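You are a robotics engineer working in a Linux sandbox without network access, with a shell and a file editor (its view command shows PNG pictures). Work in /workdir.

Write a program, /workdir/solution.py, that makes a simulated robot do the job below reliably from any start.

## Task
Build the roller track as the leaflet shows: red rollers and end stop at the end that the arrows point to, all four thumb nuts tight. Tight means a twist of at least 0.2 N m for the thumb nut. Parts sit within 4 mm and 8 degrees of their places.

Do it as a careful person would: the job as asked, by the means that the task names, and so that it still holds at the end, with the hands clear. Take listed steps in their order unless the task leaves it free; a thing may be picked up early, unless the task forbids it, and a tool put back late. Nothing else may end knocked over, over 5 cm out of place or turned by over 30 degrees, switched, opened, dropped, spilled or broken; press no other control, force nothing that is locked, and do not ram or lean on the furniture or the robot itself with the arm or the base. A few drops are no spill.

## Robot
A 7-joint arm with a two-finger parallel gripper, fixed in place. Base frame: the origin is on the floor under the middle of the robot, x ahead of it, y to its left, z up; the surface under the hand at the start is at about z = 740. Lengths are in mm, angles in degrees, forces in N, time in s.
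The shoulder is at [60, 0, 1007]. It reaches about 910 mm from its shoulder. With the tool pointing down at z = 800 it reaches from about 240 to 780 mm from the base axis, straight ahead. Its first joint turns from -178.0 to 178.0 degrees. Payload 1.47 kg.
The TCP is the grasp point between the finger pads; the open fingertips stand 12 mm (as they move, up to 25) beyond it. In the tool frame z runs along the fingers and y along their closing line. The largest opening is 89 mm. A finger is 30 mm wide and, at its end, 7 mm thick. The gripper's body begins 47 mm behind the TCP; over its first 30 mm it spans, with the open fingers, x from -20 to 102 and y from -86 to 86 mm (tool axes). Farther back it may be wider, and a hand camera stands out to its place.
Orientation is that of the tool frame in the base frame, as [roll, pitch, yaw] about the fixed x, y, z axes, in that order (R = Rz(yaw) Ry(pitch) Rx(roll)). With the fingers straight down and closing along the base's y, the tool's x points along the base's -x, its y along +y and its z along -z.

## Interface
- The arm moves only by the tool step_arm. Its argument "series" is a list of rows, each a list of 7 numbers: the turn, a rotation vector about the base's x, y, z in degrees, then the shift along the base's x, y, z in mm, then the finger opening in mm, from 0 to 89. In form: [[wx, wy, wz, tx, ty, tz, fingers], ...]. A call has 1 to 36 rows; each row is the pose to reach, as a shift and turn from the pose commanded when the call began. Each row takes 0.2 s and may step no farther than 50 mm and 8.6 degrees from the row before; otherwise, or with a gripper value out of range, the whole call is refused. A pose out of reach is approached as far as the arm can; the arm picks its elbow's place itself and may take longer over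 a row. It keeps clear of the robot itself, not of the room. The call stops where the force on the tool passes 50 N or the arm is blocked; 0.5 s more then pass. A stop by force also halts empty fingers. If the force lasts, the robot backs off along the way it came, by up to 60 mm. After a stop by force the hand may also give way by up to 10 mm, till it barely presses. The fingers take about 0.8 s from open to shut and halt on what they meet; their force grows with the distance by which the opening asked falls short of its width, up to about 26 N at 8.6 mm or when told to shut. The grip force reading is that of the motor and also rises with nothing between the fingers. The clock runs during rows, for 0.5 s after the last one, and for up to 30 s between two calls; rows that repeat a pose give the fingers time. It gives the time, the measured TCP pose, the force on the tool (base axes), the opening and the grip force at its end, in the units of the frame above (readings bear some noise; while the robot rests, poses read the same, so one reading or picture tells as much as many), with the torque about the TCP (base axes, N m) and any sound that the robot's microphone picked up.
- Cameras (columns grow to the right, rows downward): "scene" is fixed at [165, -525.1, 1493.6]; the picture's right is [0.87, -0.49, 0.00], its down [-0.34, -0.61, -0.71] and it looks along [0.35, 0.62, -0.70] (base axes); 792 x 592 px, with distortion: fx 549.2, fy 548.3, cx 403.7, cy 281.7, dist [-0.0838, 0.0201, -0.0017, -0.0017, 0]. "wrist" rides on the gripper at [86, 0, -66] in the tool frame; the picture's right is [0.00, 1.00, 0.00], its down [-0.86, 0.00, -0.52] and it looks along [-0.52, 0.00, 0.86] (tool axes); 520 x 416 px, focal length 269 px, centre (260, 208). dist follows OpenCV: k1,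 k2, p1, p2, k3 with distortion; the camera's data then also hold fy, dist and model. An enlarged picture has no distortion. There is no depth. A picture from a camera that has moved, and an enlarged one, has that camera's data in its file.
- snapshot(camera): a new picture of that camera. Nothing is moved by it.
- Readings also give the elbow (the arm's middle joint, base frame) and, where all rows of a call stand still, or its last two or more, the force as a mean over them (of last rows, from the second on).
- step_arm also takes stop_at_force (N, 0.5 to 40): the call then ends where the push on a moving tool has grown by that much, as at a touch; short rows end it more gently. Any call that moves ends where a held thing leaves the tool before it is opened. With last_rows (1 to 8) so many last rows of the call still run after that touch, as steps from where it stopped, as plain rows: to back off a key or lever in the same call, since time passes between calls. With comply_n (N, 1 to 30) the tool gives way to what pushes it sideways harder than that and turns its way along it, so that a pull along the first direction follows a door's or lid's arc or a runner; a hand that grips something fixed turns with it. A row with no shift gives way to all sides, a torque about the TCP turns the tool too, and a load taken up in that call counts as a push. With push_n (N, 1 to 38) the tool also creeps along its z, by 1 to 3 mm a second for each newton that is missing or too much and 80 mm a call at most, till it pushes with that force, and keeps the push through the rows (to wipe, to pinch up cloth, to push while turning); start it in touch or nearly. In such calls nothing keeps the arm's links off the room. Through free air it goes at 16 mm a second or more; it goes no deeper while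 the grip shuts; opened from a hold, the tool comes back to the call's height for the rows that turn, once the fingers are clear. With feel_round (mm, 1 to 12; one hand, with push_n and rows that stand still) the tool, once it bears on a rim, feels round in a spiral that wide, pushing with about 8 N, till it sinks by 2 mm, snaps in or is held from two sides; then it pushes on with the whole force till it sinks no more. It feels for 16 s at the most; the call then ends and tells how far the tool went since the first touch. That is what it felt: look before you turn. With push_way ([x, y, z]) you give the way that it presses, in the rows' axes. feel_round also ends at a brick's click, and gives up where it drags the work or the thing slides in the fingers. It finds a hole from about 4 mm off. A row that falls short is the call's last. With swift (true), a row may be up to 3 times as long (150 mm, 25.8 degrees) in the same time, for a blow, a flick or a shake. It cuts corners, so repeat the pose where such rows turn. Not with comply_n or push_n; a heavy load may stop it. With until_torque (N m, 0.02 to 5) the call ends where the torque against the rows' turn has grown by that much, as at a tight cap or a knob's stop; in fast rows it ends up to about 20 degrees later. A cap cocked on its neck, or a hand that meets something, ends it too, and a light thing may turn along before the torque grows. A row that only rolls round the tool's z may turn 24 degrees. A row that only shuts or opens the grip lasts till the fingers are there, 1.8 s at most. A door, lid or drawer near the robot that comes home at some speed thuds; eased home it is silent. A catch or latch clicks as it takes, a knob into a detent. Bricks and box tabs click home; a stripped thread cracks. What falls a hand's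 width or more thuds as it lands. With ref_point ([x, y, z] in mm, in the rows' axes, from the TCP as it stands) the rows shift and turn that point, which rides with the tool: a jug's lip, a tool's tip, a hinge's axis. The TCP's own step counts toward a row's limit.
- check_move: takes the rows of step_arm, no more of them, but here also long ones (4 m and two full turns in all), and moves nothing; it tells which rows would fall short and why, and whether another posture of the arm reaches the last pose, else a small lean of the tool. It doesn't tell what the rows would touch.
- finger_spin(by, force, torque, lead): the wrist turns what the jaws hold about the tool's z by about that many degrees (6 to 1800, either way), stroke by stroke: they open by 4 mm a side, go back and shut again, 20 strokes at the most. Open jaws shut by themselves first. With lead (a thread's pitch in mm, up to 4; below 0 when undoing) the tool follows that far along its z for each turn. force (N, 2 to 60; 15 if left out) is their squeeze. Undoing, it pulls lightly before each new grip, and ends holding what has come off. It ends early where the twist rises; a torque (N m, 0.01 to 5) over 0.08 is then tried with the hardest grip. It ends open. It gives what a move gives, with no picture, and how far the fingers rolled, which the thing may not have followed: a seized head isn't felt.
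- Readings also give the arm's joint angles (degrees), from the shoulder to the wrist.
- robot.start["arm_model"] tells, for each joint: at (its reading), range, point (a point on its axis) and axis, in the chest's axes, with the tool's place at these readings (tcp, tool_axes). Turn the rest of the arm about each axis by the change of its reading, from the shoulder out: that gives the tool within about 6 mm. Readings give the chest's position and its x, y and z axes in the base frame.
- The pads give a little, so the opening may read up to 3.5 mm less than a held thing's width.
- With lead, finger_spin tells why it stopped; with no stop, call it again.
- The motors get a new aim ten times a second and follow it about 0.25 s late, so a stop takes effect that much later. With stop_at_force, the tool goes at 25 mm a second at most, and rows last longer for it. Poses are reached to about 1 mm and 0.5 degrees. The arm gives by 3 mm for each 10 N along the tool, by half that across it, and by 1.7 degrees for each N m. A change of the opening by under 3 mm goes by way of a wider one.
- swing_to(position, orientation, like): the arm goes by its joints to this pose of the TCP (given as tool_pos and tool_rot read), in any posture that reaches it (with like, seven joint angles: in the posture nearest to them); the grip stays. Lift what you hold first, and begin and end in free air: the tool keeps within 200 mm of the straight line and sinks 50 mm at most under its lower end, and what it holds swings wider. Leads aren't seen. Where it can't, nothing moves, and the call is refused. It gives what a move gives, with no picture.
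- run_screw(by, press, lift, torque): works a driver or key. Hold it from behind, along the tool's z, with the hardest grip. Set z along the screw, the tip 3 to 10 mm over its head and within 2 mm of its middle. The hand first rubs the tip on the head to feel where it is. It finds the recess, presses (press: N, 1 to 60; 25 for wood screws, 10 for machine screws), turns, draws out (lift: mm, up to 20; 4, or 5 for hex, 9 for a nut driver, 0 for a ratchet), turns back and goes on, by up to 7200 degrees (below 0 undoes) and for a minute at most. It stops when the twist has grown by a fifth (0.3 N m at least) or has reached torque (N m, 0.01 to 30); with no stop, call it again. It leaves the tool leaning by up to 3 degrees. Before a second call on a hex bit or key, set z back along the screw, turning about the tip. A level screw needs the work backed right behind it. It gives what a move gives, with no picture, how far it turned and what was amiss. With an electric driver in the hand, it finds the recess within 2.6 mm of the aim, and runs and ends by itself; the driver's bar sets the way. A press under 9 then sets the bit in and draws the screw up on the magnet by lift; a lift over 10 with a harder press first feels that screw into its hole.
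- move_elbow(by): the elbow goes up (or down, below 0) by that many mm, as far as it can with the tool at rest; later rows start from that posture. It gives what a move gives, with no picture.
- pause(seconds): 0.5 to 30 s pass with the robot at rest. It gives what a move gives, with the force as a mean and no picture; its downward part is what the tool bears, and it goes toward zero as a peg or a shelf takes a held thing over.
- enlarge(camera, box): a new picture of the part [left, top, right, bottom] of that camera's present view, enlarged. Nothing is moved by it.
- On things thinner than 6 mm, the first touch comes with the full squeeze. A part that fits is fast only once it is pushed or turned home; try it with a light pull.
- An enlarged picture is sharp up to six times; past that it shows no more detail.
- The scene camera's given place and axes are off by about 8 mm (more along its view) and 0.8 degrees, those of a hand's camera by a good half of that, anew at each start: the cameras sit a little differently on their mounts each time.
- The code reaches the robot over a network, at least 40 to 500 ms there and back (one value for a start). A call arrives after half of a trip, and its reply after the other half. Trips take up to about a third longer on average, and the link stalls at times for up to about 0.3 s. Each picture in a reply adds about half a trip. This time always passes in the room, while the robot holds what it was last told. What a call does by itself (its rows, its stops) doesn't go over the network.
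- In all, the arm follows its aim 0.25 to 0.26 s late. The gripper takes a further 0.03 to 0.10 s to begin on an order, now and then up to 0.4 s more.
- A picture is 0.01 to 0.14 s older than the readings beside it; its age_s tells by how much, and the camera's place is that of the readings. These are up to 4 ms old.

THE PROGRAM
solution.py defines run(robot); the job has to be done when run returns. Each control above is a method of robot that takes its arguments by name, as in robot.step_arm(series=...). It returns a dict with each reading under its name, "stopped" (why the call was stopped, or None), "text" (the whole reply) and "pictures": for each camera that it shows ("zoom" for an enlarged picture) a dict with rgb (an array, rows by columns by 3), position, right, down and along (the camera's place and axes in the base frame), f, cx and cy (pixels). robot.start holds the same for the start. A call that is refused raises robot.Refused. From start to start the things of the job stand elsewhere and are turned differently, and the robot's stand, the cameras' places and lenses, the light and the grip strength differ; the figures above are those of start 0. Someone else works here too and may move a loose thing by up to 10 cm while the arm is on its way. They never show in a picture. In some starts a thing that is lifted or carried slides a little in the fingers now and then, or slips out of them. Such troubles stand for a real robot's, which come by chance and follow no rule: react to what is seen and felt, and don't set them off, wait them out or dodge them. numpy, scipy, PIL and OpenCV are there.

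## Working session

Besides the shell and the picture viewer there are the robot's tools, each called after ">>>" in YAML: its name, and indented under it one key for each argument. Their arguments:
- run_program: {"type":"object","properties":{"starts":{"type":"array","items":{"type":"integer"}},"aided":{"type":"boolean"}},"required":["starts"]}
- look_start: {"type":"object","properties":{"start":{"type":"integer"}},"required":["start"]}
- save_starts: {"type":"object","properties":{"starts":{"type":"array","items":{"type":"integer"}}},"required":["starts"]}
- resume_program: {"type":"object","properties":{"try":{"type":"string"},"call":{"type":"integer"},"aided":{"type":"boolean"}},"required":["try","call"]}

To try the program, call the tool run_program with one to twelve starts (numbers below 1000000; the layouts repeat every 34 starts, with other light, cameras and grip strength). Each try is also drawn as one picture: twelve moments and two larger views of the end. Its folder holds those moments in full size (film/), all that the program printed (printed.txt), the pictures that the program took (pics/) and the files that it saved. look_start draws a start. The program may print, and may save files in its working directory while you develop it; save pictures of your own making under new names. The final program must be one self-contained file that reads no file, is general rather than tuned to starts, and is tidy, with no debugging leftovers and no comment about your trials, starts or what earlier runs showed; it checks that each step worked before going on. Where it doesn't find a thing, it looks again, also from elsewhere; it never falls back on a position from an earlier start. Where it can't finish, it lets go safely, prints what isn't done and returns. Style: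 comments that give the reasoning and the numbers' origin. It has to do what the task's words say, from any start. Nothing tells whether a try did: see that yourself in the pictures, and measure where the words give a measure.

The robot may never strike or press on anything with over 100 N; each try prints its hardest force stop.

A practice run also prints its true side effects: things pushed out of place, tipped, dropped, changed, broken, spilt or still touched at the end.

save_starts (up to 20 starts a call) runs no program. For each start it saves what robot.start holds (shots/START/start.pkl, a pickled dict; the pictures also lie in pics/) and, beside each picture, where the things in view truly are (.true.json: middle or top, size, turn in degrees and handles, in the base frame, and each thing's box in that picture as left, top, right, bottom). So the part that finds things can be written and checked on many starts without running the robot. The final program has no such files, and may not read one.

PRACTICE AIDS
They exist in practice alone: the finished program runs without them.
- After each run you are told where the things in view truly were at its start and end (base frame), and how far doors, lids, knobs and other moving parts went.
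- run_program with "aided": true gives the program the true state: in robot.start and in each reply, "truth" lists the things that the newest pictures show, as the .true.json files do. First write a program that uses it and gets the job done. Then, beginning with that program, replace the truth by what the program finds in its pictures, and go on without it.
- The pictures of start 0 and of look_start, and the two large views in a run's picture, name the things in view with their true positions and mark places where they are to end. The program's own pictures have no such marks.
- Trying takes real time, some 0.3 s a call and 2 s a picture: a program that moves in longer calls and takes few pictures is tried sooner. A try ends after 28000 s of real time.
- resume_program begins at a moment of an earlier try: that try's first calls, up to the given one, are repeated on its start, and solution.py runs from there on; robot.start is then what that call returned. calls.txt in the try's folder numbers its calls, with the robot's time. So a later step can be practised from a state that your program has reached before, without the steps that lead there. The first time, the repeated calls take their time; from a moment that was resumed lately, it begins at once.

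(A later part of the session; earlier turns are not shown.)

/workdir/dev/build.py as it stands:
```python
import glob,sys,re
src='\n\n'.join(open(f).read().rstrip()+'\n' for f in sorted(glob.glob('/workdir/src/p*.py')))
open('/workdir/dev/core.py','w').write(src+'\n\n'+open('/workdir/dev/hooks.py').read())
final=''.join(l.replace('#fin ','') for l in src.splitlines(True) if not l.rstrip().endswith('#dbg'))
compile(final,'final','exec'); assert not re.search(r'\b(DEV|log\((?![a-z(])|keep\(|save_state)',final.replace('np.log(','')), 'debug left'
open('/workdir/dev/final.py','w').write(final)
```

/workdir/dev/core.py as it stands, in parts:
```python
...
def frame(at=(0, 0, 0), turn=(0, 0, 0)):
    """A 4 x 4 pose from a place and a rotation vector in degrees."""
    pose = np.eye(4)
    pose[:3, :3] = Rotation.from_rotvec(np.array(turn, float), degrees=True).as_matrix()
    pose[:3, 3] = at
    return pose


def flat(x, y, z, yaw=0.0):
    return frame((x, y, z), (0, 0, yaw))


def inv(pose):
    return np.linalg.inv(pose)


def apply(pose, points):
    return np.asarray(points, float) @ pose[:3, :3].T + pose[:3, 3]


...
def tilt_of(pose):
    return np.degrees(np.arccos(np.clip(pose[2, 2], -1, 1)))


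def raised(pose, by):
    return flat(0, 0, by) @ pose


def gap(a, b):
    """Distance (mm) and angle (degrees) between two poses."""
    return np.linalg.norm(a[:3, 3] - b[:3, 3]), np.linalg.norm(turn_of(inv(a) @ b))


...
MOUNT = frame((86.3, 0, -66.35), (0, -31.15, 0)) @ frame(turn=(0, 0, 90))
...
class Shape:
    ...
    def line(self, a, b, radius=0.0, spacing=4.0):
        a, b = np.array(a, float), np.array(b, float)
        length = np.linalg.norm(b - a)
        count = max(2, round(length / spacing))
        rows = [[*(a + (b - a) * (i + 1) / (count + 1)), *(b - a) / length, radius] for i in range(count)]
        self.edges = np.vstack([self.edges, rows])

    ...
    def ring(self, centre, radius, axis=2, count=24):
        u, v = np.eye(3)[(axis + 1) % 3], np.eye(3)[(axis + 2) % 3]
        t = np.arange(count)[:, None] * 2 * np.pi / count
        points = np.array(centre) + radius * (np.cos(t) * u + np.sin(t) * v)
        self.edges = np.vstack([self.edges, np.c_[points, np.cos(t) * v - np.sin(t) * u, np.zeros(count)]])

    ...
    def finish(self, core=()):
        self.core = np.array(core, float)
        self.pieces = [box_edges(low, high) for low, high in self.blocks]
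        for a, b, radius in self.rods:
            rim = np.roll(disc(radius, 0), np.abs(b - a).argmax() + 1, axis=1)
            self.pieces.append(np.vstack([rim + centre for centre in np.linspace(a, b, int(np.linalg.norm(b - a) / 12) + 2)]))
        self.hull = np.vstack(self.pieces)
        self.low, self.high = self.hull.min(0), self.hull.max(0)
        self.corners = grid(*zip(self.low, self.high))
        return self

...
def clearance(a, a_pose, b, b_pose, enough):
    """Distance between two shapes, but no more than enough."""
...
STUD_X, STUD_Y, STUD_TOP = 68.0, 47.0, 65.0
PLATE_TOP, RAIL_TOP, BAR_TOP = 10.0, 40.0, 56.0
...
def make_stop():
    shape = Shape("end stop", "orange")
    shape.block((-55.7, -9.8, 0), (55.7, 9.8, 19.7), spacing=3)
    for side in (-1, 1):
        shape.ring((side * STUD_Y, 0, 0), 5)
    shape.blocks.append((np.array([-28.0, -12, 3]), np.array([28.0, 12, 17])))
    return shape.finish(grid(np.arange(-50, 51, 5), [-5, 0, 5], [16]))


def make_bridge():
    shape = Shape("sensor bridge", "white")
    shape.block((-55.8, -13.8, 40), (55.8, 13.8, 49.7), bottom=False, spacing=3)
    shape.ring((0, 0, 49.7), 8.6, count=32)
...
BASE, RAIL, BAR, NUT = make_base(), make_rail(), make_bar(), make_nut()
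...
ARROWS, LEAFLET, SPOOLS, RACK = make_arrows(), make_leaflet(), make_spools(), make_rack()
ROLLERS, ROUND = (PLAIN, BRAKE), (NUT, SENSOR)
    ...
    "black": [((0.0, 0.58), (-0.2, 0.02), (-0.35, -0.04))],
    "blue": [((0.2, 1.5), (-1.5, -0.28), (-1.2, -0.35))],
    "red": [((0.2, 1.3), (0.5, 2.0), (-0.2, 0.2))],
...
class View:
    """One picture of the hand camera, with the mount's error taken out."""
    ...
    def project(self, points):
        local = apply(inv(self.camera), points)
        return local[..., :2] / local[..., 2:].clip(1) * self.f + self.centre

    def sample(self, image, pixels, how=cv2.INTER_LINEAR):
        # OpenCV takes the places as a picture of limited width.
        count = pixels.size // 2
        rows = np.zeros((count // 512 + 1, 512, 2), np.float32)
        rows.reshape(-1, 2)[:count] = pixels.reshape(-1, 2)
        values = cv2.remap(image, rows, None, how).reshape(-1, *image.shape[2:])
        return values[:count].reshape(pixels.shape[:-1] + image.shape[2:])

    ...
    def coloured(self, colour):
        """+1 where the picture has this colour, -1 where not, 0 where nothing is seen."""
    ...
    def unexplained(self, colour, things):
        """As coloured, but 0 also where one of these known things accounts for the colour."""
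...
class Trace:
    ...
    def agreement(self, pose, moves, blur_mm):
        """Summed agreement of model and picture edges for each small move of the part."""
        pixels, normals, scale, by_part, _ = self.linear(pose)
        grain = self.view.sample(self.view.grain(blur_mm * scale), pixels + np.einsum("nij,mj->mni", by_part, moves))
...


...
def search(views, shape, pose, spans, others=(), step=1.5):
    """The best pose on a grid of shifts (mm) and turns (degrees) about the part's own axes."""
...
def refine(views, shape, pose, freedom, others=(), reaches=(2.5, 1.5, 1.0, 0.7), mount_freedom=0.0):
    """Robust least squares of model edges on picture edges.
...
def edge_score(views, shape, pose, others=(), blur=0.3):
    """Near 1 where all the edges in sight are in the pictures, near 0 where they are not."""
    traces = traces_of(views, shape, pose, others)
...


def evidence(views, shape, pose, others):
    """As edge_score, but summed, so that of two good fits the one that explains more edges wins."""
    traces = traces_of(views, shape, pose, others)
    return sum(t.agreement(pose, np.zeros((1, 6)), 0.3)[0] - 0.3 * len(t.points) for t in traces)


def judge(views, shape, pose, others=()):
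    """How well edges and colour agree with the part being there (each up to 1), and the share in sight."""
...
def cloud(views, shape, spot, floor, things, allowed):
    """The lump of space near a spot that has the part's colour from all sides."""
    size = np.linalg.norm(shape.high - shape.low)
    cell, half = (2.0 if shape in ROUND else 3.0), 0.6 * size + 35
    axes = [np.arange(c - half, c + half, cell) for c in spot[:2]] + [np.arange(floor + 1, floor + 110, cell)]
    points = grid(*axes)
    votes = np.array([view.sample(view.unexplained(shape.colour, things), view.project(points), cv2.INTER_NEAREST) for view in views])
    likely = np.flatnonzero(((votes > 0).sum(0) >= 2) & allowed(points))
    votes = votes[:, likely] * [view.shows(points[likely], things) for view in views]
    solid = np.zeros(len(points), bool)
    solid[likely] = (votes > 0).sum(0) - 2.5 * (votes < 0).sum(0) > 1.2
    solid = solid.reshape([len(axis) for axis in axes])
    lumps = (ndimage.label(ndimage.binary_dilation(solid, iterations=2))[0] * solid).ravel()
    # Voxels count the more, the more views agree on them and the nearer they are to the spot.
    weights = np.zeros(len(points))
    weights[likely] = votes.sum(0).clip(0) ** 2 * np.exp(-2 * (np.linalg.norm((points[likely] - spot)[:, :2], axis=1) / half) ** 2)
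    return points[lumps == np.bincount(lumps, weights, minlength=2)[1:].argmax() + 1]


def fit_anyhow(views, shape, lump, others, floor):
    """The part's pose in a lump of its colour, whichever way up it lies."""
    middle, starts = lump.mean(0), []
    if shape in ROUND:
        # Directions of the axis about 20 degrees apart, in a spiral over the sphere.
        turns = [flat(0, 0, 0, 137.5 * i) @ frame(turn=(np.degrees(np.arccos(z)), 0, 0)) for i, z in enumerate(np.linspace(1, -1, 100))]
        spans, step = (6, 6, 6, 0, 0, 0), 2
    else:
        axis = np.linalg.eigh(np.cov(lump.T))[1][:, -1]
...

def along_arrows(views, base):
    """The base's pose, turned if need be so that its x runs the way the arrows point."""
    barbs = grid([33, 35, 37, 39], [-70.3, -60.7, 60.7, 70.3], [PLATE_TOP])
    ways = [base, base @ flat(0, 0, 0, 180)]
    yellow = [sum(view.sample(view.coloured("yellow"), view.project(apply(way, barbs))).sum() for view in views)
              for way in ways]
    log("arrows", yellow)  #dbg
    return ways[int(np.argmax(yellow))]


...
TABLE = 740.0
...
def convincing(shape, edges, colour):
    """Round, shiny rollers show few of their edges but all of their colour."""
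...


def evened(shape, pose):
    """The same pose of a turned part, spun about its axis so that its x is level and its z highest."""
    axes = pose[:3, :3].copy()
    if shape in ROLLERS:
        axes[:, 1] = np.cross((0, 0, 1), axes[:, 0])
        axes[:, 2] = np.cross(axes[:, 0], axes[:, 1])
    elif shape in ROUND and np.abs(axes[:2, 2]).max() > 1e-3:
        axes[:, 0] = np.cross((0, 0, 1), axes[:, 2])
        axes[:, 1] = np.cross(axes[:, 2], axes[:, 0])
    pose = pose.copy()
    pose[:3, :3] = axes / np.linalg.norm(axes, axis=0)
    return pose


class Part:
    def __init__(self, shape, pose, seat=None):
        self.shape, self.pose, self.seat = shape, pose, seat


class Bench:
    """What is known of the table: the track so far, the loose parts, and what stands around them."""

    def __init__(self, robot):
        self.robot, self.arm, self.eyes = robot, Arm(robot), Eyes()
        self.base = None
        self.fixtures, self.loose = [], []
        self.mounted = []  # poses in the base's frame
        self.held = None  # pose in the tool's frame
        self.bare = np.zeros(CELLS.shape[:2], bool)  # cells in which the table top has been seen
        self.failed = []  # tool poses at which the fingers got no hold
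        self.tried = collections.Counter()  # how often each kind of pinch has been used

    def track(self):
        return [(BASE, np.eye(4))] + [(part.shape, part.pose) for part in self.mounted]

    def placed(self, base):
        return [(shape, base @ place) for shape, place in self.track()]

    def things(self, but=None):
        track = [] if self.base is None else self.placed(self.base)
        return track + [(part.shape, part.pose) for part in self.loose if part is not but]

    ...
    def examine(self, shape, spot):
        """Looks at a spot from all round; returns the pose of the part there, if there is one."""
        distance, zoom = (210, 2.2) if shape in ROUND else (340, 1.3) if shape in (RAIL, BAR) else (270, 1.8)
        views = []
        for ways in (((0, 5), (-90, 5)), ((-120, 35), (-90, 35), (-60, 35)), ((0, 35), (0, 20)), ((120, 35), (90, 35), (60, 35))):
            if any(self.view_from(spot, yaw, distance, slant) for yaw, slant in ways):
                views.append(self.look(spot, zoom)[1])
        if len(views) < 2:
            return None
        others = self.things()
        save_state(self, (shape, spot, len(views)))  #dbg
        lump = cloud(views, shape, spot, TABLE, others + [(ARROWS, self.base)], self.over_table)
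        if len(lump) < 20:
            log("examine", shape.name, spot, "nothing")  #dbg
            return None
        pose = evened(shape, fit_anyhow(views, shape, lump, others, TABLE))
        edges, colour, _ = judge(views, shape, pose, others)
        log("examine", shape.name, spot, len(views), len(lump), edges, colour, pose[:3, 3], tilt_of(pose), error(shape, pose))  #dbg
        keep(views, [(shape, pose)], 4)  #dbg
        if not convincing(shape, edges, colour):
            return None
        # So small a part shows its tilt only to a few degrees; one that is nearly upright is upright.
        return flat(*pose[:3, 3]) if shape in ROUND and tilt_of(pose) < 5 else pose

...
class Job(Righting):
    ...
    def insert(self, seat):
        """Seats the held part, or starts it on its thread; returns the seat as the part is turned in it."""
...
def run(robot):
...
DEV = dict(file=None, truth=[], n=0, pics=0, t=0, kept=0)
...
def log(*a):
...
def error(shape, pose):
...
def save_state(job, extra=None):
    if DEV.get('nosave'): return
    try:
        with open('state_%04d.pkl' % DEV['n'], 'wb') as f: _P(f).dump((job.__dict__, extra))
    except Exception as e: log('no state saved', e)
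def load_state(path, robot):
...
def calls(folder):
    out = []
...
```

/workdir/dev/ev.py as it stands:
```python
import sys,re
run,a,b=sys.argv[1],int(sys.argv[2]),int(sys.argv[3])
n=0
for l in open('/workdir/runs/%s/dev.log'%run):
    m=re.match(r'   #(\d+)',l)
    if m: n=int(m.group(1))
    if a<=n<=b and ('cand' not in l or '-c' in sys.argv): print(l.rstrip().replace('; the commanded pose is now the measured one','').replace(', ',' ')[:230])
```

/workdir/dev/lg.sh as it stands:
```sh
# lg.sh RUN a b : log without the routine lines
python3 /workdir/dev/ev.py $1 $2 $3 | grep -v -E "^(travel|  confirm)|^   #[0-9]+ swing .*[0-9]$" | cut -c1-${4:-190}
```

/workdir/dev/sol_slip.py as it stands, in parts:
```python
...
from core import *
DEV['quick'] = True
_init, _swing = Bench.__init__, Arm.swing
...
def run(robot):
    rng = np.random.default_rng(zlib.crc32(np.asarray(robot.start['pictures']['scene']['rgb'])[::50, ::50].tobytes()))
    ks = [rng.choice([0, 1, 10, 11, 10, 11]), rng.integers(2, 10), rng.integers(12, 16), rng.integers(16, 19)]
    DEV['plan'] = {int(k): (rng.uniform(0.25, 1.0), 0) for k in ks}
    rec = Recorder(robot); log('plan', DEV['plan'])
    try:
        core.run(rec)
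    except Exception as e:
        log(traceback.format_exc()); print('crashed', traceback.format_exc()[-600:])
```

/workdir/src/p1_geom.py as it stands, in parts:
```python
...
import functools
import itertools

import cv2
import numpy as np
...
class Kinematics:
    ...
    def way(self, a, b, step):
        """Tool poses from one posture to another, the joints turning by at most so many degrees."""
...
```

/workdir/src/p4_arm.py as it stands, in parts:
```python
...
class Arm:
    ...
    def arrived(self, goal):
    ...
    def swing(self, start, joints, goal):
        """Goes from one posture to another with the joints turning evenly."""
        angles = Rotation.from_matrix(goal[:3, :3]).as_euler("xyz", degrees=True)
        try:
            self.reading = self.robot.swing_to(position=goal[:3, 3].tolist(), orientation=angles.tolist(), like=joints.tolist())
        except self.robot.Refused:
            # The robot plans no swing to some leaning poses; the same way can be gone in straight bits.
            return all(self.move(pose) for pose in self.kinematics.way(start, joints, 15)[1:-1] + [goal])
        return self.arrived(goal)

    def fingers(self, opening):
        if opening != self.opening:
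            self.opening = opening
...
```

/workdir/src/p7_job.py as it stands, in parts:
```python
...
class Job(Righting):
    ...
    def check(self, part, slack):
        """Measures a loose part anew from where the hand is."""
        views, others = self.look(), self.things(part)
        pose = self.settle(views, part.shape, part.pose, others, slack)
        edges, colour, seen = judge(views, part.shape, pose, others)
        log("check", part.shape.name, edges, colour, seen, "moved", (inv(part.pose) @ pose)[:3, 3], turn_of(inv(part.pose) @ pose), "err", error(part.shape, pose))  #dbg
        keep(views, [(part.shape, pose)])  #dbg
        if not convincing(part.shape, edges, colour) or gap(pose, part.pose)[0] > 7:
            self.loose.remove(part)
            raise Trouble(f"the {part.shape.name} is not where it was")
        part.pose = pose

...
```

```bash
cd /workdir; python3 - <<'E'
p='src/p3_vision.py'; s=open(p).read()
i=s.index("def fit_anyhow"); j=s.index("def along_arrows")
s=s[:i]+'''def evened(shape, pose):
    """The same pose of a turned part, spun about its axis so that its x is level and its z highest."""
    axes = pose[:3, :3].copy()
    if shape in ROLLERS:
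        axes[:, 1] = np.cross((0, 0, 1), axes[:, 0])
        axes[:, 2] = np.cross(axes[:, 0], axes[:, 1])
    elif shape in ROUND and np.abs(axes[:2, 2]).max() > 1e-3:
        axes[:, 0] = np.cross((0, 0, 1), axes[:, 2])
        axes[:, 1] = np.cross(axes[:, 2], axes[:, 0])
    pose = pose.copy()
    pose[:3, :3] = axes / np.linalg.norm(axes, axis=0)
    return pose


def fit_anyhow(views, shape, lump, others, floor):
    """The part's pose in a lump of its colour, whichever way up it lies."""
    middle, centred = lump.mean(0), frame(-(shape.low + shape.high) / 2)
    if shape in ROUND:
        # Directions of the axis about 20 degrees apart, in a spiral over the sphere.
        tilts = np.degrees(np.arccos(np.linspace(1, -1, 100)))
        starts = [flat(*middle, 137.5 * i) @ frame(turn=(tilt, 0, 0)) @ centred for i, tilt in enumerate(tilts)]
        resting = [flat(*middle) @ frame(turn=(tilt, 0, 0)) @ centred for tilt in (0, 180)]
        spans, step = (6, 6, 6, 0, 0, 0), 2
    else:
        axis = np.linalg.eigh(np.cov(lump.T))[1][:, -1]
        middle = middle + axis * np.percentile((lump - middle) @ axis, (1, 99)).mean()
        level = flat(*middle, np.degrees(np.arctan2(axis[1], axis[0])))
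        slope = frame(turn=(0, -np.degrees(np.arcsin(axis[2])), 0))
        rolls = [frame(turn=(roll, 0, 0)) @ centred for roll in ((0,) if shape in ROLLERS else range(0, 360, 15))]
        starts, resting = [level @ slope @ roll for roll in rolls], [level @ roll for roll in rolls[::6]]
        spans, step = ((0, 7, 7, 0, 2, 2) if shape in (RAIL, BAR) else (7, 7, 7, 0, 6, 6)), 2.5
    for pose, height in itertools.product(resting, (floor, floor + PLATE_TOP)):
        starts.append(raised(pose, height - apply(pose, shape.hull)[:, 2].min()))
    starts = [search(views, shape, pose, spans, others, step) for pose in starts]
    fits = []
    freedom = (4, 4, 4, 8 * (shape not in ROLLERS), 8, 8 * (shape not in ROUND))
    for pose in sorted(starts, key=lambda pose: -edge_score(views, shape, pose, others, 1.0))[:10]:
        pose = refine(views, shape, pose, freedom, others, (3, 2))
        if shape in (RAIL, BAR):
            pose = search(views, shape, pose, (40, 0, 0, 0, 0, 0), others)
        fits.append(evened(shape, refine(views, shape, pose, freedom, others)))

    def merit(pose):
        """Of like fits, the likelier one lies on a face, and neither floats nor reaches into anything."""
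        support = min([apply(pose, shape.hull)[:, 2].min() - floor] + [clearance(shape, pose, *other, 5) for other in others])
        odds = (1 if -3 < support < 4 else 0.8) * (1 if np.abs(pose[2, :3]).max() > 0.998 else 0.85)
        return odds * evidence(views, shape, pose, others)

    log("  fits", [(round(tilt_of(p)), round(merit(p)), round(evidence(views, shape, p, others)), round(edge_score(views, shape, p, others), 2)) for p in fits])  #dbg
    return max(fits, key=merit)


'''+s[j:]
s=s.replace('''    return sum(t.agreement(pose, np.zeros((1, 6)), 0.3)[0] - 0.3 * len(t.points) for t in traces)
''','''    return sum(t.agreement(pose, np.zeros((1, 6)), 0.3)[0] - 0.3 * len(t.points) for t in traces)
''')
s=s.replace('''    votes = np.array([view.sample(view.unexplained(shape.colour, things), view.project(points), cv2.INTER_NEAREST) for view in views])
''','''    # Black tells nothing against a part: it may be a hole in it, or its rubber pad.
    maps = [view.unexplained(shape.colour, things) for view in views]
    maps = [np.where(view.coloured("dark") > 0, votes.clip(0), votes) for view, votes in zip(views, maps)]
    votes = np.array([view.sample(votes, view.project(points), cv2.INTER_NEAREST) for view, votes in zip(views, maps)])
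''')
s=s.replace('''    "blue": [''','''    "dark": [((0.0, 0.45), (-0.3, 0.3), (-0.4, 0.3))],
    "blue": [''')
open(p,'w').write(s)
p='src/p5_bench.py'; s=open(p).read()
i=s.index("def evened"); j=s.index("class Part:")
s=s[:i]+s[j:]
s=s.replace("pose = evened(shape, fit_anyhow(views, shape, lump, others, TABLE))","pose = fit_anyhow(views, shape, lump, others, TABLE)")
open(p,'w').write(s)
p='src/p2_shapes.py'; s=open(p).read()
s=s.replace("int(np.linalg.norm(b - a) / 12) + 2)]))","int(np.linalg.norm(b - a) / 14) + 3)]))")
s=s.replace('''        shape.ring((side * STUD_Y, 0, 0), 5)
    shape.blocks.append((np.array([-28.0, -12, 3]), np.array([28.0, 12, 17])))
''','''        shape.ring((side * STUD_Y, 0, 0), 5)
        # The rubber pads.
        for z in (3, 17):
            shape.line((-28, side * 11.9, z), (28, side * 11.9, z), spacing=3)
        for x in (-28, 28):
            shape.line((x, side * 11.9, 3), (x, side * 11.9, 17), spacing=3)
    shape.blocks.append((np.array([-28.0, -12, 3]), np.array([28.0, 12, 17])))
''')
open(p,'w').write(s)
p='dev/hooks.py'; s=open(p).read()
s=s.replace("open('state_%04d.pkl' % DEV['n'], 'wb')","open(('state_%04d.pkl' if extra is None else 'state_x%04d.pkl') % DEV['n'], 'wb')")
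open(p,'w').write(s)
E
python3 dev/build.py
cat > dev/exam_all.py <<'E'
import sys; sys.path.insert(0,'/workdir/dev')
from core import *
import core, glob, io, contextlib, multiprocessing as mp
def cases(run):
    c=None
    for f in sorted(glob.glob('/workdir/runs/%s/state_*.pkl'%run)):
        n=int(f[-8:-4])
        try: job,extra=load_state(f,None)
        except Exception as e: continue
        if c is None: c=calls('/workdir/runs/'+run)
        if extra is None:
            if not(run[:3]=='027' and n>30 and c[n][0]=='enlarge' and job.loose): continue
            part=job.loose.pop(); extra=part.shape, apply(part.pose,(part.shape.low+part.shape.high)/2)+(5,-5,5), 4
        shape,spot,k=extra[:3]
        idx=[i for i in range(n+1) if c[i][0]=='enlarge'][-k:]
        truth=sum([c[i-1][2].get('truth') or [] for i in idx],[])
        yield n,job,shape,spot,[View(c[i][2]['pictures']['zoom'],88.7,job.eyes) for i in idx],truth
def one(run):
    out=[]; seen=set()
    for n,job,shape,spot,views,truth in cases(run):
        key=(shape.name,*(spot/25).round())
        if run[:3]!='027' and key in seen: continue
        seen.add(key); DEV['truth']=truth
        if len(out)>14: break
        others=job.things(); t=time.time()
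        lump=cloud(views,shape,spot,TABLE,others+[(ARROWS,job.base)],job.over_table)
        if len(lump)<20: continue
        with contextlib.redirect_stdout(io.StringIO()) as b: pose=fit_anyhow(views,shape,lump,others,TABLE)
        e,c,_=judge(views,shape,pose,others); err=error(shape,pose); ok=convincing(shape,e,c)
        good=np.abs(err[:2]).max()<3.5 and (abs(tilt_of(pose)-err[-1])<5 or shape in ROLLERS)
        tag='ok' if ok and good else 'nan' if np.isnan(err[0]) else 'WRONG' if ok else 'rejected' if not good else 'MISSED'
        out.append('%s %s:%d %s %d e%.2f c%.2f tilt %.0f err %s %.0fs'%(tag,run,n,shape.name,len(lump),e,c,tilt_of(pose),err,time.time()-t)+('\n      '+b.getvalue().strip() if tag in('WRONG','MISSED') else ''))
    return out
if __name__=='__main__':
    runs=[d.split('/')[-1] for a in sys.argv[1:] for d in sorted(glob.glob('/workdir/runs/%s*'%a))]
    with mp.Pool(3) as p:
        for out in p.imap(one,runs):
            for l in out: print(l,flush=True)
E
nproc; (time OMP_NUM_THREADS=1 python3 dev/exam_all.py 027 026 025 022 013 > /tmp/ea.txt) 2>&1 | grep real; cut -d' ' -f1 /tmp/ea.txt | sort | uniq -c; grep -v "^ok" /tmp/ea.txt | cut -c1-260
```

```text
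2
real	7m7.811s
      5 
      1 MISSED
      4 WRONG
     27 nan
     61 ok
     79 rejected
rejected 027_start0:324 tray sensor 592 e0.28 c0.43 tilt 47 err [ -8.4 -95.   -2.8 -24.2 180. ] 6s
nan 027_start2:156 thumb nut 823 e0.62 c0.96 tilt 90 err [nan nan nan nan] 9s
nan 027_start2:180 thumb nut 860 e0.57 c0.96 tilt 90 err [nan nan nan nan] 10s
nan 027_start2:325 thumb nut 875 e0.61 c0.96 tilt 89 err [nan nan nan nan] 9s
nan 027_start3:105 thumb nut 971 e0.81 c1.00 tilt 1 err [nan nan nan nan] 8s
nan 025_start137:304 thumb nut 985 e0.82 c1.00 tilt 1 err [nan nan nan nan] 9s
nan 025_start137:424 thumb nut 1030 e0.82 c1.00 tilt 1 err [nan nan nan nan] 10s
nan 025_start137:502 sensor bridge 4152 e0.74 c0.99 tilt 1 err [nan nan nan nan] 19s
nan 025_start140:50 notched rail 10390 e0.81 c0.90 tilt 0 err [nan nan nan nan] 12s
nan 025_start140:303 guide bar 4457 e0.84 c1.00 tilt 3 err [nan nan nan nan] 7s
nan 025_start140:530 guide bar 4239 e0.83 c0.99 tilt 0 err [nan nan nan nan] 11s
nan 025_start140:593 guide bar 4420 e0.84 c0.99 tilt 1 err [nan nan nan nan] 10s
nan 025_start142:279 thumb nut 1417 e0.83 c1.00 tilt 0 err [nan nan nan nan] 8s
nan 025_start142:528 end stop 1331 e0.86 c0.85 tilt 0 err [nan nan nan nan] 15s
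nan 025_start143:69 notched rail 11500 e0.79 c1.00 tilt 90 err [nan nan nan nan] 8s
nan 025_start143:81 guide bar 5380 e0.85 c1.00 tilt 0 err [nan nan nan nan] 10s
nan 025_start143:115 notched rail 11360 e0.79 c1.00 tilt 91 err [nan nan nan nan] 8s
nan 025_start144:398 thumb nut 1337 e0.80 c1.00 tilt 0 err [nan nan nan nan] 9s
nan 025_start145:92 plain roller 2029 e0.51 c1.00 tilt 0 err [nan nan nan nan] 2s
nan 025_start145:172 red roller 1794 e0.54 c1.00 tilt 1 err [nan nan nan nan] 2s
nan 025_start146:452 sensor bridge 5168 e0.78 c1.00 tilt 0 err [nan nan nan nan] 18s
nan 025_start147:456 sensor bridge 2563 e0.81 c1.00 tilt 77 err [nan nan nan nan] 14s
rejected 022_start45:214 plain roller 30151 e0.15 c0.05 tilt 0 err [-18.9 -41.   -1.3 -13.6  90. ] 4s
rejected 022_start45:226 plain roller 37028 e0.01 c0.66 tilt 2 err [-9.3 10.   0.3 -1.2 90. ] 3s
rejected 022_start45:238 plain roller 41454 e0.08 c0.56 tilt 5 err [-11.4  -5.3   1.7  -1.5  90. ] 2s
rejected 022_start45:250 plain roller 44233 e0.05 c0.58 tilt 3 err [-12.7  -7.8   0.6  -5.5  90. ] 2s
rejected 022_start45:268 plain roller 16383 e0.09 c0.04 tilt 18 err [ 18.6 -78.1   5.1   7.1  90. ] 3s
rejected 022_start45:280 plain roller 25240 e0.17 c0.10 tilt 19 err [-24.4 -40.9  11.2  -7.3  90. ] 2s
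rejected 022_start45:292 plain roller 31837 e0.09 c0.58 tilt 5 err [-11.5  -7.2 -18.1  -1.1  90. ] 4s
rejected 022_start45:304 plain roller 13188 e0.11 c0.00 tilt 5 err [-21.6 -77.5 -18.5  -4.5  90. ] 4s
rejected 022_start45:322 plain roller 9543 e0.10 c0.00 tilt 13 err [ -8.5 -88.2   8.4  27.2  90. ] 3s
rejected 022_start45:334 plain roller 43423 e0.11 c0.64 tilt 8 err [-10.2  -8.1  -2.1   0.3  90. ] 4s
rejected 022_start45:346 plain roller 35182 e0.07 c0.60 tilt 11 err [ 3.1  8.1 -4.   0.1 90. ] 4s
rejected 022_start45:386 red roller 6062 e0.24 c0.70 tilt 7 err [ 3.  -9.5 -3.8 16.9 90. ] 2s
rejected 022_start45:398 red roller 6021 e0.24 c0.49 tilt 2 err [  3.2  13.  -12.7  -0.1  90. ] 2s
rejected 022_start45:410 red roller 275 e0.06 c0.47 tilt 8 err [-196.9 -381.1  -26.4    3.6   90. ] 2s
rejected 022_start70:143 plain roller 19268 e0.08 c0.92 tilt 16 err [ -52.4 -204.     7.1   -9.1   90. ] 4s
rejected 022_start70:161 plain roller 87 e0.08 c0.59 tilt 0 err [-300.5   -0.3  -30.3   -1.    90. ] 3s
rejected 022_start70:173 plain roller 26 e0.07 c0.83 tilt 0 err [-250.3   76.   -17.7   11.    90. ] 4s
rejected 022_start70:185 plain roller 26 e0.14 c0.92 tilt 5 err [-249.7 -204.9  -17.4   11.    90. ] 2s
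rejected 022_start70:285 plain roller 9891 e0.30 c0.00 tilt 8 err [   0.1 -123.9   -5.6  -29.8   88. ] 3s
rejected 022_start70:297 plain roller 13429 e0.05 c0.00 tilt 16 err [ -25.9 -100.9   -3.8   43.7   88. ] 4s
rejected 022_start70:321 plain roller 18716 e0.08 c0.12 tilt 8 err [ 27.1 -86.3 -15.8 -33.4  88. ] 4s
rejected 022_start70:339 plain roller 29203 e0.17 c0.47 tilt 7 err [ -9.3 -45.  -16.5 -44.1  88. ] 3s
rejected 022_start70:351 plain roller 42205 e0.03 c0.55 tilt 0 err [  5.6  -5.1 -29.1  -2.6  90. ] 3s
rejected 022_start70:363 plain roller 38260 e0.05 c0.56 tilt 6 err [  3.1  -7.5 -28.2  -1.   90. ] 4s
rejected 022_start70:375 plain roller 32483 e0.10 c0.61 tilt 20 err [-5.2  8.6  6.2 -2.5 90. ] 2s
rejected 022_start70:393 plain roller 27149 e0.10 c0.54 tilt 6 err [-20.6   7.8  -1.5  -3.1  90. ] 4s
WRONG 022_start70:405 plain roller 23828 e0.26 c0.90 tilt 5 err [-0.9 -4.5 -1.5 -9.  90. ] 3s
      fits [(13, -30, -45, 0.23), (5, -17, -26, 0.26), (4, -47, -70, 0.2)]
rejected 022_start70:417 plain roller 34815 e0.02 c0.78 tilt 5 err [ 12.4 -17.6 -14.  -35.5  88. ] 4s
rejected 022_start71:331 plain roller 840 e0.09 c0.70 tilt 0 err [-284.1  -14.7  -30.3  -10.4   90. ] 3s
rejected 022_start71:343 plain roller 520 e0.11 c0.66 tilt 0 err [-256.3   36.   -10.7   18.8   90. ] 3s
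rejected 022_start71:355 plain roller 528 e0.06 c0.92 tilt 0 err [-255.1 -288.3   -9.2   18.5   90. ] 3s
rejected 022_start71:367 plain roller 212 e0.06 c0.92 tilt 8 err [-283.5  308.3  -26.1   -7.5   90. ] 3s
rejected 022_start71:379 plain roller 524 e0.07 c0.78 tilt 1 err [-283.9   73.1  -30.8  -10.6   90. ] 2s
rejected 022_start71:432 plain roller 5100 e0.04 c0.59 tilt 1 err [ 17.4   0.4   5.1 -43.7  90. ] 2s
rejected 022_start71:522 plain roller 15090 e0.10 c0.13 tilt 35 err [ -42.6 -413.3   22.8  -11.4   90. ] 2s
rejected 022_start73:205 plain roller 37867 e0.11 c0.59 tilt 11 err [-2.4 14.9  7.1 -7.1 64. ] 2s
rejected 022_start73:217 plain roller 40355 e0.13 c0.63 tilt 10 err [21.5 10.2  8.4 -0.7 90. ] 3s
rejected 022_start73:229 plain roller 40741 e0.18 c0.65 tilt 8 err [-12.7 -24.4  -1.4  -5.6  90. ] 3s
rejected 022_start73:241 plain roller 44816 e0.05 c0.57 tilt 4 err [ 16.  -24.4   5.1   8.9  90. ] 4s
nan 022_start73:253 thumb nut 400 e0.26 c0.43 tilt 82 err [nan nan nan nan] 8s
nan 022_start73:265 thumb nut 1469 e0.27 c0.00 tilt 93 err [nan nan nan nan] 7s
nan 022_start73:277 thumb nut 80 e0.39 c0.15 tilt 73 err [nan nan nan nan] 7s
nan 022_start73:289 thumb nut 1506 e0.27 c0.11 tilt 95 err [nan nan nan nan] 8s
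rejected 022_start73:307 plain roller 20328 e0.11 c0.03 tilt 5 err [-25.4 -36.2  -9.6 -22.   64. ] 3s
rejected 022_start73:319 plain roller 34013 e0.16 c0.41 tilt 10 err [-24.   13.8  -9.4 -14.9  64. ] 2s
rejected 022_start73:331 plain roller 22854 e0.13 c0.19 tilt 6 err [  1.9 -30.6 -18.2 -14.5  64. ] 2s
rejected 022_start73:343 plain roller 68 e0.13 c0.73 tilt 0 err [-284.5   61.6  -30.7   -2.1   90. ] 2s
rejected 022_start73:361 plain roller 46075 e0.10 c0.67 tilt 8 err [  4.8  12.7 -19.9   0.4  90. ] 4s
rejected 022_start73:373 plain roller 48434 e0.08 c0.69 tilt 5 err [-5.6  9.7 -1.7 -1.8 90. ] 4s
rejected 022_start73:385 plain roller 40249 e0.10 c0.69 tilt 5 err [-19.8 -10.8  -1.6  -2.7  90. ] 2s
rejected 022_start77:71 notched rail 9020 e0.39 c0.99 tilt 91 err [0.9 0.5 0.4 2.2 0. ] 11s
rejected 022_start77:249 plain roller 11607 e0.08 c1.00 tilt 8 err [ 84.  -10.5  26.4  26.7  90. ] 3s
rejected 022_start77:261 plain roller 98 e0.13 c0.48 tilt 50 err [-241.5 -209.7   59.3   -2.7   90. ] 3s
rejected 022_start77:285 plain roller 57 e0.10 c0.65 tilt 5 err [-250.5   49.3  -29.3    1.5   90. ] 3s
rejected 022_start77:315 plain roller 459 e0.08 c0.71 tilt 6 err [-254.6  -28.   -11.9    2.8   90. ] 3s
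rejected 022_start77:327 plain roller 32 e0.11 c0.47 tilt 6 err [-195.5 -264.7   69.1    1.6   90. ] 2s
rejected 022_start77:339 plain roller 24 e0.16 c0.58 tilt 13 err [-345.8  -19.9   84.8   -2.8   90. ] 2s
rejected 022_start77:351 plain roller 846 e0.05 c0.88 tilt 6 err [-257.2  126.3  -31.2    2.6   90. ] 2s
rejected 022_start77:369 plain roller 281 e0.11 c0.80 tilt 6 err [-252.1  235.6  -28.5    3.5   90. ] 2s
rejected 022_start77:381 plain roller 839 e0.05 c0.67 tilt 7 err [  3.9 344.4 -28.4   2.4  90. ] 3s
rejected 022_start77:393 plain roller 978 e0.08 c0.66 tilt 0 err [ 57.4 355.7 -13.7   1.3  90. ] 3s
rejected 022_start77:440 plain roller 34305 e0.14 c0.63 tilt 11 err [22.4  7.4 10.3 -4.9 90. ] 3s
MISSED 022_start77:464 plain roller 35890 e0.05 c0.72 tilt 3 err [  1.3  -2.6 -27.3   4.   90. ] 3s
      fits [(3, -139, -174, 0.05), (1, -167, -209, -0.01), (6, -158, -232, -0.03)]
rejected 022_start81:290 guide bar 23438 e0.22 c0.49 tilt 90 err [-11.9  29.9 -18.   10.6   0. ] 8s
rejected 022_start81:302 guide bar 19705 e0.35 c0.50 tilt 88 err [  6.5 -13.  -51.8   3.    0. ] 7s
rejected 022_start81:314 guide bar 398 e0.03 c0.12 tilt 41 err [-236.  -581.1  -64.3   -0.5    0. ] 9s
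WRONG 022_start81:338 guide bar 13966 e0.50 c0.96 tilt 176 err [ -0.8   3.4 -10.9   1.3   0. ] 7s
      fits [(104, 68, 99, 0.4), (89, 45, 65, 0.37), (88, 58, 73, 0.37), (84, 56, 66, 0.37), (93, 67, 98, 0.41), (114, 66, 97, 0.4), (164, 83, 121, 0.46), (176, 111, 163, 0.5), (77, 34, 49, 0.35), (15, 57, 84, 0.4)]
rejected 022_start81:391 guide bar 15438 e0.27 c0.08 tilt 117 err [-27.9 -14.7  -0.7  -0.5   8. ] 8s
rejected 022_start81:421 guide bar 15819 e0.33 c0.11 tilt 107 err [-23.6 -14.4  -7.4   0.9   8. ] 6s
rejected 022_start81:433 guide bar 14749 e0.17 c0.34 tilt 131 err [-24.1  -6.2  -5.6   6.5   8. ] 8s
rejected 022_start81:445 guide bar 13616 e0.10 c0.39 tilt 30 err [-31.5  11.8 -21.1 -16.9  13. ] 5s
WRONG 022_start81:457 guide bar 3896 e0.58 c0.91 tilt 91 err [ 5.3 19.4 -9.  -0.4  8. ] 5s
      fits [(90, 181, 266, 0.57), (171, 186, 274, 0.59), (91, 187, 274, 0.58), (105, 158, 233, 0.53), (9, 168, 247, 0.55), (171, 186, 274, 0.59), (81, 173, 254, 0.56), (90, 174, 257, 0.56), (109, 42, 62, 0.36), (171, 186, 274, 0.59)]
rejected 022_start81:485 red roller 6918 e0.25 c0.64 tilt 1 err [  2.7  13.5 -27.1   1.9  90. ] 2s
rejected 022_start81:497 red roller 7169 e0.27 c0.51 tilt 1 err [  4.9 -15.8 -28.2   5.5  90. ] 2s
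rejected 022_start81:509 red roller 173 e0.09 c0.38 tilt 38 err [-222.9 -375.7   -7.4   10.4   90. ] 2s
rejected 022_start81:521 plain roller 22649 e0.11 c0.49 tilt 1 err [-12.4  -7.9  -0.3 -12.5  90. ] 2s
rejected 022_start81:533 plain roller 18547 e0.09 c0.55 tilt 8 err [ 12.4 -15.5 -23.2   0.6  90. ] 2s
rejected 022_start87:306 guide bar 20519 e0.25 c0.49 tilt 84 err [  8.2  -0.3 -41.9   6.7   0. ] 5s
rejected 022_start87:318 guide bar 18919 e0.33 c0.52 tilt 91 err [  7.3  -5.4 -42.9   3.3   0. ] 5s
rejected 022_start87:336 guide bar 19099 e0.36 c0.73 tilt 107 err [  2.9 -19.4 -24.8   2.9   0. ] 5s
rejected 022_start87:354 guide bar 17999 e0.15 c0.47 tilt 57 err [ 38.7 -52.2   2.2 -15.4 158. ] 5s
WRONG 022_start87:366 guide bar 14893 e0.61 c0.96 tilt 178 err [  1.5   0.4 -10.8  -0.4   0. ] 5s
      fits [(86, 130, 191, 0.49), (178, 236, 295, 0.61), (87, 91, 114, 0.41), (93, 99, 124, 0.42), (103, 74, 108, 0.41), (112, 78, 114, 0.41), (73, 113, 167, 0.46), (162, 122, 179, 0.49), (177, 71, 89, 0.39), (59, 68, 100, 0.39)]
rejected 022_start87:417 guide bar 12226 e0.15 c0.12 tilt 149 err [  4.1  33.5 -13.6  -1.5  77. ] 5s
nan 022_start87:441 thumb nut 103 e0.46 c0.64 tilt 1 err [nan nan nan nan] 5s
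nan 022_start87:453 thumb nut 77 e0.39 c0.10 tilt 110 err [nan nan nan nan] 5s
rejected 022_start87:474 guide bar 12994 e0.27 c0.13 tilt 128 err [ 33.6 -12.6  -7.   -4.3  77. ] 5s
rejected 022_start87:486 guide bar 13102 e0.18 c0.13 tilt 141 err [  5.9  33.5 -10.3  -6.5  77. ] 5s
rejected 022_start87:535 red roller 6700 e0.30 c0.71 tilt 33 err [ 2.1 -8.5  0.8 10.5 90. ] 1s
rejected 022_start87:547 red roller 6895 e0.27 c0.44 tilt 33 err [ 3.7 15.7 -2.9 -5.9 90. ] 1s
```

```bash
cd /workdir; python3 - <<'E'
p='src/p3_vision.py'; s=open(p).read()
s=s.replace("""        return odds * evidence(views, shape, pose, others)
""","""        score = evidence(views, shape, pose, others)
        return score - (1 - odds) * abs(score)
""")
open(p,'w').write(s)
p='src/p7_job.py'; s=open(p).read()
s=s.replace("""        if not convincing(part.shape, edges, colour) or gap(pose, part.pose)[0] > 7:
""","""        # The part was here a moment ago, so good edges may make up for poor colour, and the reverse.
        if not (convincing(part.shape, edges, colour) or edges + 0.3 * colour > 0.68) or gap(pose, part.pose)[0] > 7:
""")
open(p,'w').write(s)
E
python3 dev/build.py; bash dev/lg.sh 025_start145 135 150 220; grep -h "^measure" runs/025_start1*/dev.log | sed 's/.* base \([0-9.]*\).*/\1/' | sort -n | head -20 | tr '\n' ' '; cp runs/025_start145/fit/0147.jpg /tmp/z.jpg
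```

```text
   #135 step_ [-0.0 -0.0 0.0 0.0 0.0 45.0 27.0] t 200.10 [523.8 -29.0 835.9] [179.8 -0.9 -1.9] F [0.2 0.1 -1.2] g 26.60 0.10
base crept [-1.38  0.36 -0.13] 0.04 0.72 [nan nan nan nan]
seated plain roller 0.64 1.00 [ 0.83 -0.14  0.43] [-0.   -0.13  0.42] err [nan nan nan nan]
===== 4 red roller 136 tilt 0.00 [321.62 -45.86  18.56]
grasp 0.17 34 [-0.   -0.   20.64] [ -0.  -0. 180.]
   #137 step_ [-0.0 -0.0 0.0 0.0 0.0 9.4 27.0] t 201.80 [524.4 -29.2 845.1] [179.8 -0.9 -1.9] F [0.4 -0.7 0.5] g 26.60 0.10
check red roller 0.57 1.00 1.00 moved [-4.79 -3.03  0.15] [-0.   -0.   -0.02] err [nan nan nan nan]
grasp 0.00 34 [-0.   -0.   20.64] [ -0.  -0. 180.]
   #140 step_ [0.0 0.0 -0.0 3.9 -4.1 -43.9 34.0] t 206.40 [468.4 -436.7 801.0] [-179.9 0.1 -79.4] F [-0.8 -0.3 -0.3] g 33.40 0.10
check red roller 0.62 1.00 1.00 moved [0.03 0.49 0.04] [-0.   -0.   -0.02] err [nan nan nan nan]
   #142 step_ [0.0 0.0 -0.0 -0.5 -0.1 -21.3 34.0] t 208.30 [467.7 -436.3 779.8] [-179.9 0.1 -79.4] F [-0.1 0.7 -0.5] g 33.40 0.10
   #143 step_ [0.0 0.0 0.0 0.0 0.0 0.0 0.0] t 209.40 [467.7 -436.3 780.0] [-179.9 0.1 -79.3] F [0.4 0.3 0.7] g 22.10 27.90
   #144 step_ [0.0 0.0 0.0 0.0 0.0 16.0 0.0] t 210.40 [467.9 -436.5 794.8] [-179.9 0.1 -79.4] F [-0.1 -0.2 0.9] g 22.10 27.50
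   #145 step_ [0.0 0.0 0.0 0.0 0.0 55.9 0.0] t 211.70 [467.3 -436.1 848.8] [-180.0 0.2 -79.3] F [-0.2 0.2 -0.5] g 22.10 28.20
measure (0.68 1.00 1.00) slid [ 0.01  0.34 -0.43] [-0.   -0.19  0.  ] base 0.19 [-0.65 -1.    0.03] 0.20 err [nan nan nan nan]
TROUBLE the track is not where it was 147
   #149 step_ [0.0 0.0 0.0 0.0 0.0 -63.9 0.0] t 219.20 [468.3 -436.5 787.6] [179.9 -0.1 -79.2] F [0.2 0.5 0.0] g 22.10 28.00
   #150 step_ [0.0 0.0 0.0 0.0 0.0 -12.0 0.0] t 222.10 [467.6 -437.0 780.2] [179.9 -0.1 -79.1] F [0.0 -0.4 -0.1] g 22.10 27.50 stopped in row 11: the force
set down 0.38 22.10
0.19 0.55 0.56 0.57 0.58 0.58 0.59 0.59 0.59 0.59 0.60 0.60 0.61 0.61 0.61 0.62 0.62 0.62 0.62 0.62 
```

View /tmp/z.jpg

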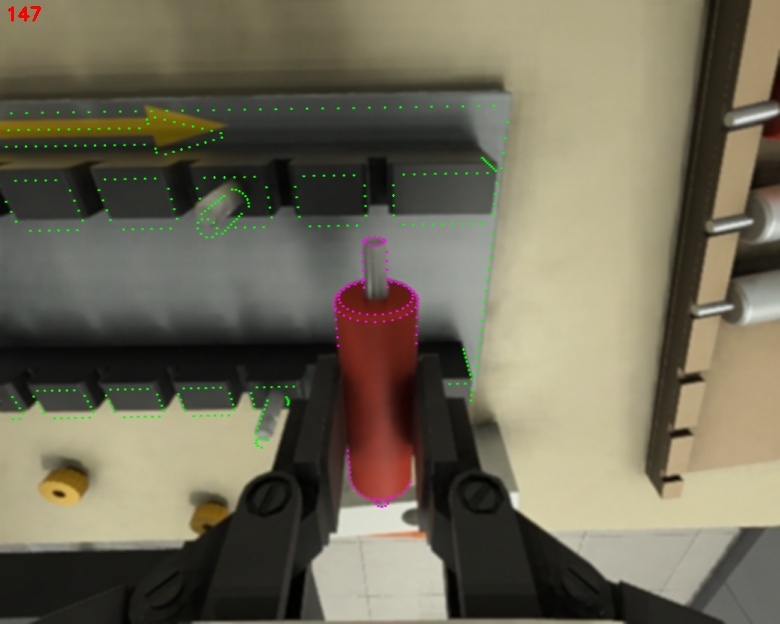

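```bash
cd /workdir; python3 - <<'E'
import sys; sys.path.insert(0,'dev')
from core import *
c=calls('runs/025_start145')
for i in list(range(137,141))+list(range(145,149)):
    n,k,r=c[i]
    print(i,n,np.round(k.get('position',[]),1),r.get('t'),r.get('tool_pos'),r.get('tool_rot'),[ (p.get('age_s'),np.round(p['position'],1)) for p in r.get('pictures',{}).values()], r['text'][:0])
print(c[146][2]['text'][:900])
# how far from the goal do swings end, and does the pose go on changing before the picture?
import glob
out=[]
for d in sorted(glob.glob('runs/025_start*'))[:12]:
    c=calls(d)
    for i in range(1,len(c)-1):
        if c[i][0]=='swing_to' and c[i+1][0]=='snapshot' and not c[i][2]['stopped']:
            p=c[i+1][2]['pictures']['wrist']; given=np.eye(4); given[:3,:3]=np.c_[p['right'],p['down'],p['along']]; given[:3,3]=p['position']
            tool=(given@inv(MOUNT))[:3,3]
            out.append((np.linalg.norm(np.array(c[i][2]['tool_pos'])-c[i][1]['position']),np.linalg.norm(tool-c[i][2]['tool_pos']),p.get('age_s',np.nan),int(d[-3:]),i))
o=np.array(out); print(len(o),np.percentile(o[:,0],[50,90,99,100]),np.percentile(o[:,1],[50,90,99,100])); print(o[np.argsort(-o[:,1])[:12]])
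E
```

```text
137 step_arm [] 201.8 [524.4, -29.2, 845.1] [179.8, -0.9, -1.9] [] 
138 swing_to [ 464.3 -432.3  845. ] 203.5 [463.4, -433.7, 845.1] [-179.9, 0.0, -79.3] [] 
139 snapshot [] None None None [(0.102, array([ 479.3, -518.1,  911.4]))] 
140 step_arm [] 206.4 [468.4, -436.7, 801.0] [-179.9, 0.1, -79.4] [] 
145 step_arm [] 211.7 [467.3, -436.1, 848.8] [-180.0, 0.2, -79.3] [] 
146 swing_to [ 516.8 -231.3  851.7] 213.5 [516.7, -230.8, 851.3] [-179.9, 0.2, -2.1] [] 
147 snapshot [] None None None [(0.13, array([ 603.5, -233. ,  917.3]))] 
148 swing_to [ 467.7 -436.5  851.7] 216.1 [468.2, -436.6, 851.6] [179.9, -0.1, -79.3] [] 
t: 213.5
tool_pos: [516.7, -230.8, 851.3]
tool_rot: [-179.9, 0.2, -2.1]
force: [0.4, -0.2, -0.1]
moment: [0.0, 0.02, 0.02]
grip_width: 22.1
grasp_force: 28.4
joint angles: [-26.7, 16.3, -0.1, 116.4, 0.0, 47.5, -24.8]
elbow: [180.0, -57.7, 1271.6]
chest position: [-0.1, -0.0, 1006.8]
chest axes: [[1.0, 0.0001, 0.0], [-0.0001, 1.0, 0.0], [0.0, 0.0, 1.0]]
837 [0.62 1.11 1.65 2.79] [0.64 1.03 1.6  2.15]
[[  0.86   2.15   0.03 140.   307.  ]
 [  1.38   2.06   0.03 144.   205.  ]
 [  1.17   1.81   0.06 139.   480.  ]
 [  1.4    1.8    0.04 144.   494.  ]
 [  0.95   1.79   0.04 142.   192.  ]
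 [  0.81   1.79   0.04 136.   423.  ]
 [  1.51   1.76   0.04 147.   592.  ]
 [  1.05   1.65   0.04 142.    30.  ]
 [  0.67   1.62   0.02 140.   534.  ]
 [  0.83   1.56   0.05 138.   202.  ]
 [  0.63   1.56   0.03 142.   130.  ]
 [  0.62   1.56   0.03 136.    10.  ]]
```

```bash
cd /workdir; python3 - <<'E'
p='src/p4_arm.py'; s=open(p).read()
s=s.replace("""for pose in self.kinematics.way(start, joints, 15)[1:-1] + [goal])
        return self.arrived(goal)
""","""for pose in self.kinematics.way(start, joints, 15)[1:-1] + [goal])
        # The arm follows its aim 0.25 s late, and a picture may be 0.14 s old.
        time.sleep(0.4)
        return self.arrived(goal)
""")
open(p,'w').write(s)
p='src/p1_geom.py'; s=open(p).read()
s=s.replace("import itertools\n","import itertools\nimport time\n")
open(p,'w').write(s)
p='dev/sol_slip.py'; s=open(p).read()
s=s.replace("ks = [rng.choice([0, 1, 10, 11, 10, 11]), rng.integers(2, 10), rng.integers(12, 16), rng.integers(16, 19)]","ks = [rng.integers(0, 2), rng.integers(10, 12), rng.integers(12, 16), rng.integers(16, 19)]")
s=s.replace("DEV['quick'] = True","DEV['quick'] = True; DEV['cap'] = 1000")
open(p,'w').write(s)
E
python3 dev/build.py; cp dev/sol_slip.py solution.py
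```

```text
(no output)
```

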